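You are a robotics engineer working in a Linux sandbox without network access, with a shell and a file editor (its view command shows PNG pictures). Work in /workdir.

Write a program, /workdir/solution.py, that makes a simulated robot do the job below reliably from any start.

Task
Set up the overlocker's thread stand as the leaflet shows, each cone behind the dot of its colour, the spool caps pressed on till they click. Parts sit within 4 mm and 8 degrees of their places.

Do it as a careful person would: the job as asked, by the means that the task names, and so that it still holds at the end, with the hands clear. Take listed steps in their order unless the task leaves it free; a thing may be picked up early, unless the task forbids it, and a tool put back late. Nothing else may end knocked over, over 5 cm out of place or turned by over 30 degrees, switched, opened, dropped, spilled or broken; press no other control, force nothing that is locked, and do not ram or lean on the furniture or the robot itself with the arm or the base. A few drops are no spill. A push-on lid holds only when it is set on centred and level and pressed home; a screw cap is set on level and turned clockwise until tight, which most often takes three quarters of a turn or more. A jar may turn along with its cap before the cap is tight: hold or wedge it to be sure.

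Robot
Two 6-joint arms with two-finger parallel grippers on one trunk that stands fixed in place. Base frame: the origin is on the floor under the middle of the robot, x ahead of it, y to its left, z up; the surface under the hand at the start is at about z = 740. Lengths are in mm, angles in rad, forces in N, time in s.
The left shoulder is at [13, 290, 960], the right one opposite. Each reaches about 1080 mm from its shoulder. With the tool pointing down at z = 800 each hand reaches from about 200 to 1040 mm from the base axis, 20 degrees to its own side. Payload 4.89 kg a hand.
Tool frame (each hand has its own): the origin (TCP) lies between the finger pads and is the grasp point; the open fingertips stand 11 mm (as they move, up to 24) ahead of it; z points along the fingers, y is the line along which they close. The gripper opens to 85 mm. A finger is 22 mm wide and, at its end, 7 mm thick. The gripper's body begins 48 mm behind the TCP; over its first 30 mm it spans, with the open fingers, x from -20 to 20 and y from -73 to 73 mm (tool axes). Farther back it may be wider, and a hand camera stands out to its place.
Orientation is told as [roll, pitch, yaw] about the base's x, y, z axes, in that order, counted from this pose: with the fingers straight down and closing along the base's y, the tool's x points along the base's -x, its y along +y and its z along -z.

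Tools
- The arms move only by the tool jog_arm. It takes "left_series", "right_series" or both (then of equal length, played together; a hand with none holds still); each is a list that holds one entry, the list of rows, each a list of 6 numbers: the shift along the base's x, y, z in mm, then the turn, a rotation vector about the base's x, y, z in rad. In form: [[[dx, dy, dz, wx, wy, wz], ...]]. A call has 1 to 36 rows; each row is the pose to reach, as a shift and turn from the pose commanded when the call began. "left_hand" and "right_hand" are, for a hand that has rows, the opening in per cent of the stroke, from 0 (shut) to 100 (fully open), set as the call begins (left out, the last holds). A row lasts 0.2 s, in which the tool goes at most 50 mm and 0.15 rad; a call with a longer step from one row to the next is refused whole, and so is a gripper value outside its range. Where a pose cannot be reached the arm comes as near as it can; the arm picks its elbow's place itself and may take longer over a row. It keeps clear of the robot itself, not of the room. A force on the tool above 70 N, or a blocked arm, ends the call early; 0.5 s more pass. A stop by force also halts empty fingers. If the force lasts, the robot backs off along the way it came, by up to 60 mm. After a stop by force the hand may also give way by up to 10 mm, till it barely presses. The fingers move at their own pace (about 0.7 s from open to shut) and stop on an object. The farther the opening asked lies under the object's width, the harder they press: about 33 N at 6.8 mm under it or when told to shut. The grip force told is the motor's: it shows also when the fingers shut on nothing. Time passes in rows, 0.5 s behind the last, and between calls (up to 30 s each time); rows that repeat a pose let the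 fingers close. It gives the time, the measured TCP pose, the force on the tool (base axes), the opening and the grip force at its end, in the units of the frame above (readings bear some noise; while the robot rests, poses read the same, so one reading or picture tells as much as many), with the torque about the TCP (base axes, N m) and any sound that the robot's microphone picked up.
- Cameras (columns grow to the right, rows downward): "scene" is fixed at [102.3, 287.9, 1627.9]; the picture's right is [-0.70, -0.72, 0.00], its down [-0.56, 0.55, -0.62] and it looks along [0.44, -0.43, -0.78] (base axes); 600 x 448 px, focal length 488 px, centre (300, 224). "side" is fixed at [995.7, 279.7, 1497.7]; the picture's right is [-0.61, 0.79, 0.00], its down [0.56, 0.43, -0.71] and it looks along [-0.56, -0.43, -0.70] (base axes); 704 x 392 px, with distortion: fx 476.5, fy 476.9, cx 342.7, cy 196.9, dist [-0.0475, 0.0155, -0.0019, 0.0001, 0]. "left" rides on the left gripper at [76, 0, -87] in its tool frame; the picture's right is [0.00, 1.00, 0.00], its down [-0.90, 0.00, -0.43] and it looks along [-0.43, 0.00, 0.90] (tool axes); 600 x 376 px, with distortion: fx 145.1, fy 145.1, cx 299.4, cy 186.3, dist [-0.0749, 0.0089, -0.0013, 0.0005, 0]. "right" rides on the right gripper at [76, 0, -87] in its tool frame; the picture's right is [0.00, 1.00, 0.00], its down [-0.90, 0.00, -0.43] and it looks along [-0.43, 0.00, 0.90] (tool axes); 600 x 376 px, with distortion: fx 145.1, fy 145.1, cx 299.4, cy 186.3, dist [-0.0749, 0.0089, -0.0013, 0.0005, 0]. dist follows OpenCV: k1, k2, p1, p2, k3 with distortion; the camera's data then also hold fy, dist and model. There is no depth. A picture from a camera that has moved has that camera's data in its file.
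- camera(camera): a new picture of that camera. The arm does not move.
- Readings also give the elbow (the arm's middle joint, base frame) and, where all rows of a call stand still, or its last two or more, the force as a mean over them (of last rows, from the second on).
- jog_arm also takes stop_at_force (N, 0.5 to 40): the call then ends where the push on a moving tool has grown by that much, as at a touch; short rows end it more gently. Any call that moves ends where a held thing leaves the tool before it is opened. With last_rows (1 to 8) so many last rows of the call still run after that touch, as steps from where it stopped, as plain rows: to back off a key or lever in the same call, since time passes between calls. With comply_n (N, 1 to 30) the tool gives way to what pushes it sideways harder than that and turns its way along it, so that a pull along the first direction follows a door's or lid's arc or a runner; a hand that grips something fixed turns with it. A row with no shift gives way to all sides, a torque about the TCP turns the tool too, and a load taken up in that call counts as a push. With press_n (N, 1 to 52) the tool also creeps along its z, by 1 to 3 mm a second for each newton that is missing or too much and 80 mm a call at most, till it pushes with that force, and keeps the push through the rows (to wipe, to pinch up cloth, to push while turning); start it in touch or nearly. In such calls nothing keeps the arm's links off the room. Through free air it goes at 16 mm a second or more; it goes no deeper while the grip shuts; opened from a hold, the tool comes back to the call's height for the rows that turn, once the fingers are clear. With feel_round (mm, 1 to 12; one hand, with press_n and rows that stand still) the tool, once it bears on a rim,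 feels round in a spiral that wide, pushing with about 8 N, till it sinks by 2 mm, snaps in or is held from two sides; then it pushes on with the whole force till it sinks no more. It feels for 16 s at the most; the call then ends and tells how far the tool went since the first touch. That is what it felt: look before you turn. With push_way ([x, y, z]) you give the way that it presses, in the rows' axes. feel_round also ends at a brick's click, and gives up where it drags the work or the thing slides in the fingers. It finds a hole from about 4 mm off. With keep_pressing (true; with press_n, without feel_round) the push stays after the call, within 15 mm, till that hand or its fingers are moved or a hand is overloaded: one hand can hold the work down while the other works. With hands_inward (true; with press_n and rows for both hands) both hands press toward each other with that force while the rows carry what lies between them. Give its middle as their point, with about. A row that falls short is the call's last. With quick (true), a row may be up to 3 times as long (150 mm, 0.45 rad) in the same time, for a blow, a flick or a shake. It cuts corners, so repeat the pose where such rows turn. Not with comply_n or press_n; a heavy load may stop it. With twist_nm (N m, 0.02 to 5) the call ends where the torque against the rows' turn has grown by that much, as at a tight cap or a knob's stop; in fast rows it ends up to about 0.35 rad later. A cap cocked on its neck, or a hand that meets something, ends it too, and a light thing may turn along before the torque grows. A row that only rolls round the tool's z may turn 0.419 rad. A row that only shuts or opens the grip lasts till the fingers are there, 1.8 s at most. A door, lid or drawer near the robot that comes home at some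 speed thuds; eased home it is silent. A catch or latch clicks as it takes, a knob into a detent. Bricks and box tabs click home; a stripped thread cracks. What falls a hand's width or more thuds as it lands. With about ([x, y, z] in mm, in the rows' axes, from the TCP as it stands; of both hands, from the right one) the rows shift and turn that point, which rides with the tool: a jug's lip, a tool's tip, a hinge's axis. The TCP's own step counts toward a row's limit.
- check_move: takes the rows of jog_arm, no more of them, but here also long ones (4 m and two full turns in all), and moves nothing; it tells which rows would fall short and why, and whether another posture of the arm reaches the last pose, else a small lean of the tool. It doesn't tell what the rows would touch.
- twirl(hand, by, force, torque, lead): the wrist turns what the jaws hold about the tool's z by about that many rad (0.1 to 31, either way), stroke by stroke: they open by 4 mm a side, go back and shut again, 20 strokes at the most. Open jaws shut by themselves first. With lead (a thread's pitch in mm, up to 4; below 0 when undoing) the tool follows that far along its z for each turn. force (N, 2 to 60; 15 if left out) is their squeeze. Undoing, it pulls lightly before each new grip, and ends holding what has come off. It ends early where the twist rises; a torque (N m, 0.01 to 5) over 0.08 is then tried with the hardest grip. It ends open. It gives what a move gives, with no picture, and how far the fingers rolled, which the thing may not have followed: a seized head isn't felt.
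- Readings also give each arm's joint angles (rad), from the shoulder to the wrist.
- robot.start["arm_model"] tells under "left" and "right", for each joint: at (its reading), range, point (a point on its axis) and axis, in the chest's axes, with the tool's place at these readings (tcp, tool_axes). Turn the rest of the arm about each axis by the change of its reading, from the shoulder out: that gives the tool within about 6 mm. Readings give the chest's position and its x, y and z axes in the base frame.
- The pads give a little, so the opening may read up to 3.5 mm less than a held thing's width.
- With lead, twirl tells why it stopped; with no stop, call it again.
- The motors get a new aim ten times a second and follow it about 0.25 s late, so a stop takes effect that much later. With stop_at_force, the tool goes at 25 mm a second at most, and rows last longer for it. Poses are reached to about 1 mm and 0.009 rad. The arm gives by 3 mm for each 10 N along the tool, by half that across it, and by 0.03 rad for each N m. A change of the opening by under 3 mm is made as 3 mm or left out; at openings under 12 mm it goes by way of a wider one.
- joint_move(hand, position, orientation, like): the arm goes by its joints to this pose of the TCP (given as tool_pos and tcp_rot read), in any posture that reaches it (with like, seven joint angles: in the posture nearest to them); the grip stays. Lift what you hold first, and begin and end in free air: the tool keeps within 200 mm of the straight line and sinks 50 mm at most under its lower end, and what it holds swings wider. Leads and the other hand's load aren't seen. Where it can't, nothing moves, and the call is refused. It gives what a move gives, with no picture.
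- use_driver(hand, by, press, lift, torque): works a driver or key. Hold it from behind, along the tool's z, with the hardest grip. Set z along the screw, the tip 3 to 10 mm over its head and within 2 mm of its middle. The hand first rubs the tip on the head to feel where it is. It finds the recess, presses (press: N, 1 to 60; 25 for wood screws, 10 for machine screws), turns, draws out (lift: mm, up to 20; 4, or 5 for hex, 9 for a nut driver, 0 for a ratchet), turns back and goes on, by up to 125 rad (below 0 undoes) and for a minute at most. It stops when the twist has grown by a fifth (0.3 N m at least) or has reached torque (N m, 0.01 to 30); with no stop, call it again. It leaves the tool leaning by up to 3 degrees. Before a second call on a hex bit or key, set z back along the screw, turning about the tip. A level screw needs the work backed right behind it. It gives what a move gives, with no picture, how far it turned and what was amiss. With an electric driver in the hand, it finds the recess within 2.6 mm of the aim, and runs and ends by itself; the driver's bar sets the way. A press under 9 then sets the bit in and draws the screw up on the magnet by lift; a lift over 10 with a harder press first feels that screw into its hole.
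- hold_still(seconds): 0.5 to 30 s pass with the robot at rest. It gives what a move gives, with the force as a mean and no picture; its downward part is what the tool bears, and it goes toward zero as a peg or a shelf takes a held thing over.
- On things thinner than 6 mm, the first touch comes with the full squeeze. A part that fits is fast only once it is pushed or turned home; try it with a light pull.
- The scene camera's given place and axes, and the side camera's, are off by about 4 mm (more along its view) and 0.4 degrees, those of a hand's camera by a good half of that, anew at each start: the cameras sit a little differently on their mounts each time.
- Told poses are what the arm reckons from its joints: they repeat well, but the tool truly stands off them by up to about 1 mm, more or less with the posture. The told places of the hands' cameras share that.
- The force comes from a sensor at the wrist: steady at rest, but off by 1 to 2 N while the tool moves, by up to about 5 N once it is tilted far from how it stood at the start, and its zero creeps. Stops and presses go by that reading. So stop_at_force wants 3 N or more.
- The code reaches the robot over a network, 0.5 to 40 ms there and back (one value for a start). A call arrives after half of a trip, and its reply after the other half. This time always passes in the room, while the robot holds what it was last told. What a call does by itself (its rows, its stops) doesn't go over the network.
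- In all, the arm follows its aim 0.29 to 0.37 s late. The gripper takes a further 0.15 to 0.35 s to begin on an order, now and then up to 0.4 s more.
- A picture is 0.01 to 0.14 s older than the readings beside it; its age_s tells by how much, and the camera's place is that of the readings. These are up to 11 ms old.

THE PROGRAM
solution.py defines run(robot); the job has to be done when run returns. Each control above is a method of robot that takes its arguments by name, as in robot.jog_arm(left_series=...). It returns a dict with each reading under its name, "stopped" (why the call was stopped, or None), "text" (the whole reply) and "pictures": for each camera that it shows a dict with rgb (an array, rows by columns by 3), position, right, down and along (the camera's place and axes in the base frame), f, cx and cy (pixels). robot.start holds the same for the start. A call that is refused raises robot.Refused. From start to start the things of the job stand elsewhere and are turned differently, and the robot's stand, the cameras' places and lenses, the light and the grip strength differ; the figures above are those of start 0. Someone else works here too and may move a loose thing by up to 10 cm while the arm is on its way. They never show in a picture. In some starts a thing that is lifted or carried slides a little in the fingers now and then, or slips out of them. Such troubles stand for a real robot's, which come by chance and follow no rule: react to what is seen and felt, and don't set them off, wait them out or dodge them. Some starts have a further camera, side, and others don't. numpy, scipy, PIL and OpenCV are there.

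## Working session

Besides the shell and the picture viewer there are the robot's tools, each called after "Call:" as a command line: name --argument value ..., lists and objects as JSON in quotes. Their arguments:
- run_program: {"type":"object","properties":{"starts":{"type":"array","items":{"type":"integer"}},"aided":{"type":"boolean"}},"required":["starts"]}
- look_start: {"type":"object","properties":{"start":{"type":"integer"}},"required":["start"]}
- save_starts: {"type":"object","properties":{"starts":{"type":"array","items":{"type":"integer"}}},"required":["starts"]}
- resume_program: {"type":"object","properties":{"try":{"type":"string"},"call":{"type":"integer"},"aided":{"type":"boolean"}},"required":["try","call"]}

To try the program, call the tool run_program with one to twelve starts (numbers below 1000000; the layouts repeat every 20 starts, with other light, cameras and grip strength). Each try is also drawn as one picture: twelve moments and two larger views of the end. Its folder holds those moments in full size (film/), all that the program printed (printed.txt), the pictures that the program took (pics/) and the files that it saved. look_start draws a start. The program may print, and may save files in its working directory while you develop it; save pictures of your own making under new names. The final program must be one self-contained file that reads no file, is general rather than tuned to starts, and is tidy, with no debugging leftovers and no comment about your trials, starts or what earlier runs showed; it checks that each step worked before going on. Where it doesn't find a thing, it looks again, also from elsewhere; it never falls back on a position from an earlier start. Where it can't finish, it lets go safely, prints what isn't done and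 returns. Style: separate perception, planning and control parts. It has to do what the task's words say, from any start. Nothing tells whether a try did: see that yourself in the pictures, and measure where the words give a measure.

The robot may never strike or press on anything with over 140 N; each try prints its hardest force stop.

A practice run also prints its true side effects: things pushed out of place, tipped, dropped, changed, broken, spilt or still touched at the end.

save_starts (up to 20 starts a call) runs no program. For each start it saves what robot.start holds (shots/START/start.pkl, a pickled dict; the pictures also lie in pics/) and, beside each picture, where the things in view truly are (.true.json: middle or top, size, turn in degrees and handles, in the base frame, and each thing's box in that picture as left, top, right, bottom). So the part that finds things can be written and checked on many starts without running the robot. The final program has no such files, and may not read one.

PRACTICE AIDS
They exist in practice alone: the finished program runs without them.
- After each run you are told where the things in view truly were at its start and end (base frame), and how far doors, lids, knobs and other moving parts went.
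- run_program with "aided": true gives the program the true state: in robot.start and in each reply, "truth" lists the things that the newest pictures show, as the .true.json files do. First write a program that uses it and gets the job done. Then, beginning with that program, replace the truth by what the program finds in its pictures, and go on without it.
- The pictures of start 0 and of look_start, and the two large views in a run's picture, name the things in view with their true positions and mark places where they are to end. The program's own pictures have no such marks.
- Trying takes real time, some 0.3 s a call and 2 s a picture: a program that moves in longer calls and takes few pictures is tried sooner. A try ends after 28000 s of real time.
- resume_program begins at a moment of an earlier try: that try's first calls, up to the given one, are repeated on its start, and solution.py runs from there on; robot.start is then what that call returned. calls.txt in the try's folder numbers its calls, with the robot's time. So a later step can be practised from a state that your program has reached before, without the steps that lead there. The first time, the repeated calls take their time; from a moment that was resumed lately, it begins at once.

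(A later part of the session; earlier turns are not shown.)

```bash
cd /workdir && wc -l src/* && grep "PRINT\|shove\|in_the_way\|CRASH" runs/021_start221/log.txt | cut -c1-220 | head -80
```

```text
   379 src/a_geometry.py
   367 src/b_view.py
   298 src/c_scene.py
   369 src/d_plan.py
   142 src/e_control.py
   569 src/f_job.py
  2124 total
212.6 PRINT SCEN done
314.1 in_the_way [spindle@[498.  -69.5 754.3] ax[   0 -100    0] s0.31 (err [-4.   0.5  0.3] tilt 90)] -> [] cpu0.0
314.1 shove  -> None cpu0.4
321.8 shove  -> None cpu0.5
321.8 PRINT spindle at +96 mm along the base: no grip suits the spindle
376.4 in_the_way [spindle@[498.2 -69.7 754.3] ax[   0 -100    0] s0.37 (err [-3.8  0.3  0.3] tilt 90)] -> [] cpu0.0
376.4 shove  -> None cpu0.6
384.5 shove  -> None cpu0.6
384.5 PRINT spindle at +96 mm along the base: no grip suits the spindle
441.0 in_the_way [spindle@[499.5 -70.6 754.3] ax[  7 100   0] s0.30 (err [-2.5 -0.6  0.3] tilt 90)] -> [] cpu0.0
441.0 shove  -> None cpu0.5
449.0 shove  -> None cpu0.5
449.0 PRINT spindle at +96 mm along the base: no grip suits the spindle
505.7 in_the_way [spindle@[498.1 -69.4 754.3] ax[  -1 -100    0] s0.33 (err [-3.9  0.6  0.3] tilt 90)] -> [] cpu0.0
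505.7 shove  -> None cpu0.6
513.7 shove  -> None cpu0.6
513.7 PRINT spindle at +96 mm along the base: no grip suits the spindle
570.0 in_the_way [spindle@[498.  -69.6 754.3] ax[   0 -100    0] s0.33 (err [-4.   0.4  0.3] tilt 90)] -> [] cpu0.0
570.0 shove  -> None cpu0.5
577.9 shove  -> None cpu0.5
577.9 PRINT spindle at +96 mm along the base: no grip suits the spindle
633.7 in_the_way [spindle@[497.8 -69.5 754.3] ax[   0 -100    0] s0.39 (err [-4.2  0.5  0.3] tilt 90)] -> [] cpu0.0
633.7 shove  -> None cpu0.5
641.5 shove  -> None cpu0.5
641.5 PRINT spindle at +96 mm along the base: no grip suits the spindle
696.6 in_the_way [spindle@[497.9 -69.3 754.3] ax[   1 -100    0] s0.36 (err [-4.1  0.7  0.3] tilt 90)] -> [] cpu0.0
696.6 shove  -> None cpu0.7
704.7 shove  -> None cpu0.7
704.7 PRINT spindle at +96 mm along the base: no grip suits the spindle
759.1 in_the_way [spindle@[497.7 -69.2 754.2] ax[  -2 -100    0] s0.30 (err [-4.3  0.8  0.2] tilt 90)] -> [] cpu0.0
759.1 shove  -> None cpu0.7
767.2 shove  -> None cpu0.7
767.2 PRINT spindle at +96 mm along the base: no grip suits the spindle
821.5 in_the_way [spindle@[498.3 -69.7 754.3] ax[   0 -100    0] s0.29 (err [-3.7  0.3  0.3] tilt 90)] -> [] cpu0.0
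821.5 shove  -> None cpu0.6
829.4 shove  -> None cpu0.4
829.4 PRINT spindle at +96 mm along the base: no grip suits the spindle
881.5 in_the_way [spindle@[497.8 -69.4 754.3] ax[   0 -100    0] s0.38 (err [-4.2  0.6  0.3] tilt 90)] -> [] cpu0.0
881.5 shove  -> None cpu0.6
889.3 shove  -> None cpu0.6
889.3 PRINT spindle at +96 mm along the base: no grip suits the spindle
941.4 in_the_way [spindle@[497.6 -69.5 754.3] ax[  -1 -100    0] s0.33 (err [-4.4  0.5  0.3] tilt 90)] -> [] cpu0.0
941.4 shove  -> None cpu0.6
949.3 shove  -> None cpu0.6
949.3 PRINT spindle at +96 mm along the base: no grip suits the spindle
1001.5 in_the_way [spindle@[498.3 -69.6 754.2] ax[   1 -100    0] s0.32 (err [-3.7  0.4  0.2] tilt 90)] -> [] cpu0.0
1001.5 shove  -> None cpu0.5
1009.2 shove  -> None cpu0.5
1009.2 PRINT spindle at +96 mm along the base: no grip suits the spindle
1061.4 in_the_way [spindle@[497.7 -69.3 754.3] ax[  -1 -100    0] s0.33 (err [-4.3  0.7  0.3] tilt 90)] -> [] cpu0.0
1061.4 shove  -> None cpu0.6
1069.2 shove  -> None cpu0.6
1069.2 PRINT spindle at +96 mm along the base: no grip suits the spindle
1121.5 in_the_way [spindle@[497.8 -69.6 754.3] ax[   0 -100    0] s0.36 (err [-4.2  0.4  0.3] tilt 90)] -> [] cpu0.0
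1121.5 shove  -> None cpu0.6
1129.2 shove  -> None cpu0.6
1129.2 PRINT spindle at +96 mm along the base: no grip suits the spindle
1469.7 in_the_way [spindle@[497.4 -69.7 754.2] ax[   1 -100    0] s0.54 (err [-4.6  0.3  0.2] tilt 90)] -> [] cpu0.0
1469.7 shove  -> None cpu0.6
1477.2 shove  -> None cpu0.6
1477.2 PRINT spindle at +96 mm along the base: no grip suits the spindle
1530.2 in_the_way [spindle@[501.1 -70.2 754.2] ax[  -1 -100    0] s0.57 (err [-0.9 -0.2  0.2] tilt 90)] -> [] cpu0.0
1530.2 shove  -> [P[511.6  -4.6 775.4] z[   0    0 -100] y[   0 -100    0], [  -0.5 -209.     0. ]] cpu0.7
1611.1 PRINT spindle at +96 mm along the base: the spindle is no longer there
1938.1 PRINT SCEN done
1986.3 in_the_way [mast@[502.3 -52.5 754.4] ax[  0 100   0] s0.74 (err [0.3 0.5 0.4] tilt 90)] -> [] cpu0.0
1986.3 shove  -> [P[512.5  39.3 775.7] z[   0    0 -100] y[   0 -100    0], [   0.3 -219.     0. ]] cpu0.7
2100.0 PRINT Not done: spindle at +96 mm along the base
2100.0 PRINT Not done: cone holder at +96 mm along the base
2100.0 PRINT Not done: yellow cone at +96 mm along the base
2100.0 PRINT Not done: spool cap at +96 mm along the base
2100.0 PRINT done 14/18 clock 2100 cpu 288 calls 1140 pics 279 taps {}
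```

```bash
cd /workdir && cat src/f_job.py
```

```text
# ======================================================================================
# Job
# ======================================================================================

ATTEMPTS = 14       # at one step
OVER_CONES, OVER_ALL = 66, 155  # heights above the mat
SETBACKS = (Mishap, ValueError, LookupError)    # the latter two: a fit to a picture broke down
TOUCH = 6           # the force that counts as a touch
# Where a part is tried, across and along the jaws, if it does not go in where it is aimed.
TAPS = ([(0, 0)],
        [(0, 0), (1.6, 0), (-1.6, 0), (0.8, 1.4), (-0.8, -1.4), (-0.8, 1.4), (0.8, -1.4)],
        [(3.2, 0), (-3.2, 0), (2.4, 1.4), (-2.4, -1.4), (2.4, -1.4), (-2.4, 1.4), (0, 2.8), (0, -2.8)],
        [(0, 0), (4.8, 0), (-4.8, 0), (4, 1.4), (-4, -1.4), (4, -1.4), (-4, 1.4), (6.4, 0), (-6.4, 0)])


@dataclass(eq=False)
class Step:
    """One part's way onto the stand."""
    shape: Shape
    seat: Pose              # on the base
    entry: float            # how far it slides in or on
    needs: object = None    # the step whose part it goes on
    done: bool = False

    def __str__(self):
        return f"{self.shape.name} at {self.seat.p[1]:+.0f} mm along the base"


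def steps_for(base, dots):
    """The leaflet's steps; each row is filled from the end that is far from its parts."""
    foot = BASE_HEIGHT - HOLE_DEPTH
    top = foot + SPINDLE.height
    layers = [([SPINDLE] * 4, foot, HOLE_DEPTH, 1), ([HOLDER] * 4, BASE_HEIGHT, top - BASE_HEIGHT, -1),
              ([CONES[dot] for dot in dots], BASE_HEIGHT + 4, top - BASE_HEIGHT - 4, 1),
              ([CAP] * 4, top - 14, 14, -1)]
    steps, below = [], [None] * 4
    for shapes, height, entry, side in layers:
        below = [Step(shape, Pose((SPINDLE_X, y, height)), entry, needs)
                 for shape, y, needs in zip(shapes, SLOTS, below)]
        steps += sorted(below, key=lambda step: side * (base.pose * step.seat).p[1])
    mast = Step(MAST, Pose((MAST_X, 0, foot)), HOLE_DEPTH)
    return [*steps, mast, Step(GUIDE, Pose((MAST_X, 0, foot + MAST.height - 16)), 16, mast)]


class Job:
    def __init__(self, robot):
        self.left, self.right = Arm(robot, "left"), Arm(robot, "right")
        self.arm = None     # the one at work; the other is parked
        self.scene = None
        self.steps = []
        self.missing = {}   # for each shape that has gone astray, where it was last

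    # ---- Getting about ----

    def over_all(self):
        """The height above the mat that clears whatever may stand there, seen or not."""
        return OVER_ALL + BASE_HEIGHT * all(thing.shape is not MAST for thing in self.scene.things())

    def travel(self, pose, opening=None, floor=None):
        """Goes to the pose; the empty hand passes over the floor's height, a load only over what is there."""
        arm, scene = self.arm, self.scene
        floor = self.over_all() if floor is None else floor
        if arm.load:
            floor = 0 if len(scene.loose) + len(scene.fitted) + 1 >= len(self.steps) else OVER_CONES
        terrain = Terrain(scene, scene.things(), scene.level + floor)
        arm.move(arm.workspace.route(arm.pose, pose, arm.body(opening), terrain, bool(arm.load)), opening)

    def look_at(self, point, distance, yaw=None, tilt=0, opening=None, aside=0, floor=None):
        arm, scene = self.arm, self.scene
        floor = floor or self.over_all()
        yaw = -arm.side * np.pi / 2 if yaw is None else yaw
        hanging = max(0, arm.load.skin()[:, 2].max() - 20) if arm.load else 0
        terrain = Terrain(scene, scene.things(), scene.level + floor + hanging)
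        poses = arm.workspace.viewpoints(np.array(point), distance * Z - aside * X, yaw, tilt, terrain,
                                         round(opening or arm.gap))
        pose = next((pose for pose in poses[:8] if arm.reaches(pose)), None)
        if pose is None:
            raise OutOfReach("no viewpoint is in reach")
        self.travel(pose, opening)
        return arm.look()

    def park(self):
        if self.arm:
            x, y, z = self.scene.home
            self.travel(Pose((np.clip(x - 50, 420, 550), y + 430 * self.arm.side, z + 300), DOWN))
            self.arm = None

    def use(self, arm):
        if arm is not self.arm:
            self.park()
            self.arm = arm

    def arms_for(self, point):
        """Both arms, the better suited first."""
        aside = point[1] - self.scene.base.pose.p[1]
        if self.arm and (np.linalg.norm((point - self.arm.pose.p)[:2]) < 120 or (abs(aside) < 60 and point[0] > 380)):
            left_first = self.arm is self.left
        else:
            left_first = aside > -60 if point[0] > 380 else point[1] > 0
        return (self.left, self.right) if left_first else (self.right, self.left)

    # ---- Getting to know the table ----

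    def look_for_base(self):
        for x, y in ((520, 0), (740, 0), (380, 0), (620, 200), (620, -200)):
            views = []
            for arm in (self.left, self.right) if y >= 0 else (self.right, self.left):
                lookout = Pose((x, y + 280 * arm.side, TABLE_LEVEL + 320), DOWN)
                arm.move([arm.pose.at_height(lookout.p[2]), lookout], 85)
                views.append(arm.look())
            found = [base for view in views if (base := find_base(view, (x + 40, y), (320, 400)))]
            if found:
                return max(found, key=lambda base: base.score)
        raise Mishap("the base was not found")

    def survey(self, arm):
        """Pictures of that arm's side of the table."""
        self.use(arm)
        x, y, z = self.scene.home
        return [self.look_at((x + ahead, y + aside * arm.side, z), 300, 0, opening=85)
                for ahead, aside in ((-120, 340), (20, 280), (-110, 120))]

    def calibrate_camera(self, arm):
        """Finds how the camera really sits, from views of the base from several sides."""
        self.use(arm)
        across = -arm.side * np.pi / 2
        for _ in range(3):
            top = self.scene.base.pose.apply(BASE_HEIGHT * Z)
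            floor = OVER_CONES if self.scene.rack else OVER_ALL
            views = [self.look_at(top, distance, yaw, tilt, floor=floor) for distance, yaw, tilt in (
                (270, -across, 0), (240, 0, 0.5), (240, across, 0.5), (190, across, 0))]
            base, mount = calibrate(self.scene.base, views)
            if base.score > 0.55:
                self.scene.base, arm.mount = base, mount
                return views
            self.relocate_base()
        raise Mishap(f"the {arm.name} camera could not be calibrated")

    def relocate_base(self):
        for ahead in (0, -80, 60):
            view = self.look_at(self.scene.base.pose.p + ahead * X, 300, 0)
            if self.scene.find_pushed_base([view]):
                return
        raise Mishap("the base was not found again")

    def get_to_know_table(self):
        scene = self.scene = Scene(self.look_for_base())
        self.use(self.left)
        views = {arm: self.survey(arm) for arm in (self.right, self.left)}
        if not scene.find_rack(views[self.left]):
            scene.find_rack(views[self.right])
        for arm in (self.right, self.left):
            base_views = self.calibrate_camera(arm)
            for view in views[arm]:
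                view.camera = view.told * arm.mount
        scene.level = scene.base.pose.p[2]
        scene.take_stock(views[self.right] + views[self.left])
        self.steps = steps_for(scene.base, read_dots(scene.base, base_views))

    def open_seats(self, shape):
        """The seats that a part of that shape could have fallen into."""
        def alike(other):
            return other is shape or (other in CONES.values() and shape in CONES.values())
        return [self.scene.base.pose * step.seat for step in self.steps
                if alike(step.shape) and not step.done and (not step.needs or step.needs.done)]

    def sweeps(self, near):
        """Pictures of the table round that point, then of both its sides, each with the area they show."""
        x, y, z = self.scene.home
        near = np.array([np.clip(near[0], x - 200, x + 110), near[1], z])
        first, second = self.arms_for(near)
        self.use(first)
        yield [self.look_at(near + shift, 250, 0, opening=85) for shift in (
            (20, 70 * first.side, 0), (40, -70 * first.side, 0), (-80, 0, 0))], near[:2], (170, 220)
        for arm in (first, second):
            yield self.survey(arm), (x - 20, y + 310 * arm.side), (300, 370)

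    def hunt(self, shape, near):
        """Yields matches for a part that has gone missing near the point, the likeliest first."""
        scene, doubtful = self.scene, []
        for views, middle, reach in self.sweeps(near):
            if not scene.follow_base(views):
                scene.find_pushed_base(views)
            if shape in RODS:
                scene.find_pushed_rack(views)
            found = scene.find_strays(shape, views, middle, reach, self.open_seats(shape))
            yield from (part for part in found[:2] if part.plausible)
            doubtful += [part for part in found if not part.plausible]
        yield from sorted(doubtful, key=lambda part: -part.score)[:3]

    # ---- Picking ----

    def locate(self, shape):
        """A part of that shape; whatever has gone astray is sought first."""
        scene = self.scene
        while self.missing:
            part = self.seek(*self.missing.popitem())
            if part and part.shape is shape:
                return part
        parts = [thing for thing in scene.loose if thing.shape is shape] or [self.seek(shape, scene.base.pose.p)]
        if parts[0] is None:
            raise NotFound(f"no {shape.name} was found")
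        return min(parts, key=lambda part: (len(part.setbacks), part.pose.axis[2] > 0.8, -part.distance(scene.base)))

    def seek(self, shape, near):
        """Finds one more part of that shape and notes it in the scene; None if there is none."""
        for match in self.hunt(shape, near):
            part = self.examine(match)
            if part:
                self.scene.loose.append(foot_toward(part, near) if shape is MAST else part)
                return self.scene.loose[-1]
            self.scene.phantoms.append(match)
        return None

    def examine(self, match):
        """Looks at a match from several sides; gives the part if it is real."""
        scene = self.scene
        scene.loose.append(match)
        try:
            for arm in self.arms_for(match.centre):
                self.use(arm)
                with contextlib.suppress(OutOfReach):
                    views = [self.look_at(match.centre, 170, yaw * arm.side, tilt, 60, floor=OVER_CONES)
                             for yaw, tilt in ((0, 0.6), (-np.pi / 2, 0.6), (-np.pi / 2, 0))]
                    part = scene.examine(match, views, self.open_seats(match.shape))
                    return part if part.plausible else None
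        finally:
            scene.loose.remove(match)
        return None

    def is_seated(self, part, step):
        seat = self.scene.base.pose * step.seat
        turned = 0 if part.shape is not GUIDE else abs(wrap(part.pose.yaw - seat.yaw))
        return (np.linalg.norm(part.pose.p - seat.p) < 3.5
                and max(turned, angle_between(part.pose.axis, Z)) < 0.1)

    def measure(self, part, views, slack):
        """Updates the part's pose from the views, unless the newest shows that it has gone."""
        others = self.scene.things(but=part)
        seen = refine(part, views[-1:], (slack, slack, 0.7, 0.02, 0.02, 0.05), others)
        if seen.score < (0.17 if part.shape in RODS else 0.25) or seen.distance(part) > 2 * slack:
            return False
        settled = self.scene.settle(seen, views, others, self.open_seats(part.shape))
        unspun = turn_between(part.pose.axis, settled.pose.axis) @ part.pose.R
        part.pose = Pose(settled.pose.p, unspun) if part.shape.round else settled.pose
        part.score = settled.score
        return part.plausible

    def forget(self, part):
        """Notes that the part is not where, or not how, it was thought to be."""
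        self.scene.loose.remove(part)
        self.missing[part.shape] = part.centre

    def close_in(self, part):
        """Measures the part from close above, a standing mast askance and across the jaws; gives that view."""
        rules, tall = part.shape.handling, part.shape.height * abs(part.pose.axis[2])
        yaw, aside = (0, 40) if tall > 120 else (None, 0)
        view = self.look_at(part.centre, 150 + tall / 2, yaw, 0, rules.width + rules.spare, aside, OVER_CONES)
        if not self.measure(part, [view], 4):
            self.forget(part)
            raise Mishap(f"the {part.shape.name} is no longer there")
        return view

    def prepare(self, part, step=None, near=None):
        """Closes in with an arm that can take the part to the step's seat or to the mat.

        Gives the plan and the close view, or twice None.
        """
        for arm in self.arms_for(part.centre):
            self.use(arm)
            with contextlib.suppress(OutOfReach):
                view = self.close_in(part)
                part.pose = facing_down(part, self.scene.base.pose)
                planner = Planner(self.scene, arm.workspace, arm.reaches, part)
                plan = step and planner.to_seat(self.scene.base.pose * step.seat, step.entry + HOVER + 10)
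                plan = plan or planner.to_mat(part.centre if near is None else near)
                if plan:
                    return plan, view
        return None, None

    def pick(self, part, plan, view):
        arm, grip = self.arm, plan.grip
        tips = (part.pose * plan.pick).apply(fingertip_depth(grip.opening) * Z)
        reach = part.skin()[:, 2].max() if part.shape is not GUIDE else part.centre[2] + 10
        hover = max(40, reach - tips[2] + 20)
        self.travel((part.pose * plan.pick).shifted(hover * Z), grip.opening, floor=0)
        views = [view, arm.look()]
        there = self.measure(part, views, 1.5)
        target = part.pose * plan.pick
        if not there or np.linalg.norm(arm.pose.turn_to(target)) > 0.2:
            raise Mishap(f"the {part.shape.name} has moved")
        arm.aim(target.shifted(hover * Z), tolerance=0.7)
        if arm.lower(arm.pose.p[2] - target.p[2], TOUCH):
            if arm.pose.p[2] > target.p[2] + 4:
                part.setbacks += (target,)
                raise Mishap(f"the fingers met something over the {part.shape.name}")
            arm.rise(2)
        if not self.measure(part, [*views, arm.look()], 1.5):
            raise Mishap(f"the {part.shape.name} has moved")
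        before = arm.pose.inverse() * part.pose
        if not -grip.give < arm.shut() - grip.width < 2:
            part.setbacks += (target,)
            if len(part.setbacks) > 1:
                self.forget(part)
                self.scene.phantoms.append(part)
            raise Mishap(f"the jaws shut to {arm.gap:.0f} mm on the {part.shape.name}")
        self.scene.loose.remove(part)
        arm.load, arm.width = Thing(part.shape, squared(before, plan.pick.inverse())), arm.gap
        way = part.pose.axis if part.shape in RODS and part.pose.axis[2] > 0.96 else Z
        arm.move([arm.pose.shifted(self.way_out(part) * way)], step=12)

    def way_out(self, part):
        """How far straight up the part must go to be free of whatever it stands in or on."""
        terrain = Terrain(self.scene, self.scene.things(), self.scene.level)
        return max(0, terrain.depth(part.bulk(), 2)) + 15

    # ---- Placing ----

    def hover_over(self, step, plan, picked):
        """Carries the load over its seat and measures both; gives the part's pose when seated."""
        arm, scene, confirmed = self.arm, self.scene, False
        for _ in range(4):
            spin = plan.place * plan.pick.inverse()
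            tool = scene.base.pose * step.seat * spin * arm.load.pose.inverse()
            self.travel(tool.shifted((step.entry + HOVER) * Z))
            view = arm.look()
            if abs(arm.gap - arm.width) > 1.5:
                arm.load.pose = arm.pose.inverse() * arm.held().pose.shifted(-HOVER * Z)
                raise Mishap(f"the {step.shape.name} has shifted in the fingers")
            seen = measure_load(view, Thing(step.shape, arm.pose * picked), scene.things())
            arm.load.pose = arm.pose.inverse() * seen.pose
            if scene.follow_base([view], seen) or confirmed:
                return scene.base.pose * step.seat * spin
            before = scene.base.centre
            self.relocate_base()
            confirmed = np.linalg.norm(scene.base.centre - before) < 2
        raise Mishap("the base does not stay put")

    def insert(self, step, plan):
        """Lowers the load into its seat, feeling round for it if need be."""
        arm, picked = self.arm, self.arm.load.pose
        for taps in TAPS:
            seated = self.hover_over(step, plan, picked)
            tool = seated * arm.load.pose.inverse()
            along = unit(tool.R[:, 1] * [1, 1, 0])
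            for a, b in taps:
                offset = a * np.cross(along, Z) + b * along
                arm.aim(tool.shifted(offset + (step.entry + 10) * Z), arm.load.pose.p)
                if self.slide_home(step, seated.p[2]):
                    return
                arm.rise(max(5, seated.p[2] + step.entry + 10 - arm.held().pose.p[2]))
        raise Mishap(f"the {step.shape.name} does not go into its seat")

    def slide_home(self, step, level):
        """Lowers the load, and presses a cap; tells whether it went in or on."""
        arm = self.arm

        def short():
            return arm.held().pose.p[2] - level

        arm.lower(short() + 10, TOUCH)
        if short() > step.entry - 7:
            return False
        if step.shape is CAP:
            for force in (25, 35):
                if not arm.snapped:
                    arm.lower(force * 0.7, force, step=1)
            return arm.snapped
        if short() > 4:
            arm.lower(short() + 6, 2 * TOUCH, step=3)
        return True

    def let_go(self, opening, top):
        """Opens the jaws and lifts them over that height."""
        arm = self.arm
        arm.open(opening)
        arm.rise(max(20, top + 45 - arm.pose.p[2]))

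    def set_down(self, hold, spot, opening):
        arm = self.arm
        tool = spot * hold
        sag = max(0, spot.apply(arm.load.shape.skin)[:, 2].min() - tool.apply(arm.load.skin())[:, 2].min())
        self.travel(tool.shifted((25 + sag) * Z))
        arm.lower(35 + sag, TOUCH / 2, step=3)
        part = arm.held()
        self.scene.loose.append(part)
        self.let_go(opening, part.skin()[:, 2].max())

    def check_seated(self, step):
        """Whether the part shows in its seat, from where the hand is or from another side."""
        scene = self.scene
        for yaw in (None, 0):
            seat = scene.base.pose * step.seat
            view = self.arm.look() if yaw is None else self.look_at(seat.p + 60 * Z, 200, yaw, floor=OVER_CONES)
            part = refine(Thing(step.shape, seat), [view], (1, 1, 1.5, 0.01, 0.01, 0.02), scene.things())
            if part.score > PLAUSIBLE and self.is_seated(part, step):
                return True
        return False

    # ---- The steps ----

    def make_room(self, part):
        """Frees a part that cannot be gripped: a twin goes first, a neighbour is taken away, or it is pushed."""
        part.setbacks += (None,)
        if any(other.shape is part.shape and not other.setbacks for other in self.scene.loose):
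            return
        for other in self.in_the_way(part):
            away = part.centre + 200 * unit((other.centre - part.centre) * [1, 1, 0])
            plan, view = self.prepare(other, near=away)
            if plan:
                self.pick(other, plan, view)
                self.set_down(plan.place, plan.spot, plan.grip.opening)
                return
        self.shove(part)

    def in_the_way(self, part):
        """The part's loose neighbours, the nearest first, if it could be gripped without them."""
        neighbours = [other for other in self.scene.loose if other is not part and part.gap_to(other) < 90
                      and not (other.shape in RODS and other.pose.axis[2] > 0.95)]
        cleared = copy.copy(self.scene)
        cleared.loose = [thing for thing in self.scene.loose if thing not in neighbours]
        if neighbours and any(Planner(cleared, arm.workspace, lambda *_: True, part).to_mat(part.centre)
                              for arm in (self.left, self.right)):
            return sorted(neighbours, key=part.gap_to)
        return []

    def shove(self, part):
        """Pushes the part into the open with shut fingers."""
        for arm in self.arms_for(part.centre):
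            self.use(arm)
            plan = Planner(self.scene, arm.workspace, arm.reaches, part).shove()
            if plan:
                start, shift = plan
                hover = np.ptp(part.skin()[:, 2]) + 25
                self.travel(start.shifted(hover * Z), 0, floor=0)
                arm.aim(start.shifted(hover * Z), tolerance=0.7)
                self.forget(part)
                if arm.lower(hover, TOUCH):
                    arm.rise(2)
                arm.feel(shift, TOUCH)
                arm.move([arm.pose.shifted(-5 * unit(shift))])
                arm.rise(hover)
                self.missing[part.shape] = arm.pose.p
                return
        self.forget(part)
        raise Mishap(f"no grip suits the {part.shape.name}")

    def attempt(self, step):
        """Takes a part to its seat, or at least a stage toward that; tells whether it is seated."""
        scene = self.scene
        part = self.locate(step.shape)
        if self.is_seated(part, step) and step.shape is not CAP:
            scene.loose.remove(part)
            return True
        plan, view = self.prepare(part, step)
        if plan is None:
            self.make_room(part)
            return False
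        arm = self.arm
        self.pick(part, plan, view)
        if plan.spot:
            self.set_down(plan.place, plan.spot, plan.grip.opening)
            return False
        arm.snapped = False
        try:
            self.insert(step, plan)
        except Dropped:
            if not (arm.snapped and step.shape is CAP):
                raise
        except Mishap:
            self.put_aside(plan)
            raise
        seat = scene.base.pose * step.seat
        self.let_go(plan.grip.opening, seat.p[2] + max(step.shape.height, step.entry))
        if arm.snapped if step.shape is CAP else self.check_seated(step):
            return True
        self.missing[step.shape] = seat.p
        raise Mishap(f"the {step.shape.name} does not show in its seat")

    def put_aside(self, plan):
        arm, rules = self.arm, self.arm.load.shape.handling
        arm.rise(self.way_out(arm.held()))
        planner = Planner(self.scene, arm.workspace, arm.reaches, arm.held())
        landing = planner.landing(plan.grip, (rules.rights or rules.rests)[0], arm.pose.p)
        if landing:
            self.set_down(*landing, plan.grip.opening)

    def free_hand(self):
        """Lowers what the hand still holds till it touches, lets go and lifts the hand."""
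        arm = self.arm
        if arm is None:
            return
        if arm.load:
            arm.lower(170, TOUCH)
        arm.open(min(85, arm.gap + 22) if arm.gap > 5 else 45)
        arm.rise(max(10, self.scene.level + 150 - arm.pose.p[2]))

    def recover(self, mishap):
        """Notes what has gone astray and frees the hand."""
        arm = self.arm
        if isinstance(mishap, Dropped):
            self.missing[mishap.shape] = arm.pose.p
        elif arm and arm.load:
            self.missing[arm.load.shape] = arm.pose.p
        for _ in range(2):
            with contextlib.suppress(Mishap):
                return self.free_hand()

    def carry_out(self, step):
        vain_hunts = 0
        for _ in range(ATTEMPTS):
            try:
                if self.attempt(step):
                    step.done = True
                    self.scene.fitted.append((step.shape, step.seat))
                    return
            except SETBACKS as mishap:
                print(f"{step}: {mishap}")
                self.recover(mishap)
                vain_hunts += isinstance(mishap, NotFound)
                if vain_hunts == 2:
                    return

    def run(self):
        try:
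            self.get_to_know_table()
        except SETBACKS as mishap:
            print(f"Not done: the whole stand, because {mishap}")
            return
        # Each step gets a second chance before the guide comes over the cones.
        for step in (*self.steps[:-2] * 2, *self.steps[-2:] * 2):
            if not step.done and (step.needs is None or step.needs.done):
                self.carry_out(step)
        with contextlib.suppress(Mishap):
            self.park()
        for step in self.steps:
            if not step.done:
                print(f"Not done: {step}")


def facing_down(part, base):
    """The part's pose, spun so that its x points downward or, if it is round and upright, as the base's."""
    axis = part.pose.axis
    if not part.shape.round and (part.shape is GUIDE or axis[2] > 0.9):
        return part.pose
    wish = base.R[:, 0] if abs(axis[2]) > 0.995 else -Z
    x = unit(wish - (wish @ axis) * axis)
    return Pose(part.pose.p, np.c_[x, np.cross(axis, x), axis])


def foot_toward(rod, point):
    """A fallen rod with two like ends, taken to have toppled away from the point."""
    top = rod.pose.apply(rod.shape.height * Z)
    nearer = np.linalg.norm((top - point)[:2]) < np.linalg.norm((rod.pose.p - point)[:2])
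    return end_for_end(rod) if rod.pose.axis[2] < -0.5 or (rod.pose.axis[2] < 0.5 and nearer) else rod


def squared(measured, planned):
    """A part's pose in the tool frame once the pads have centred and aligned it."""
    pads = 12 * Z
    error = measured * planned.inverse()
    pitch = turn(Pose().turn_to(error) * Y)
    return Pose((error.apply(pads) - pitch @ pads) * [1, 0, 1], pitch) * planned


def run(robot):
    Job(robot).run()
```

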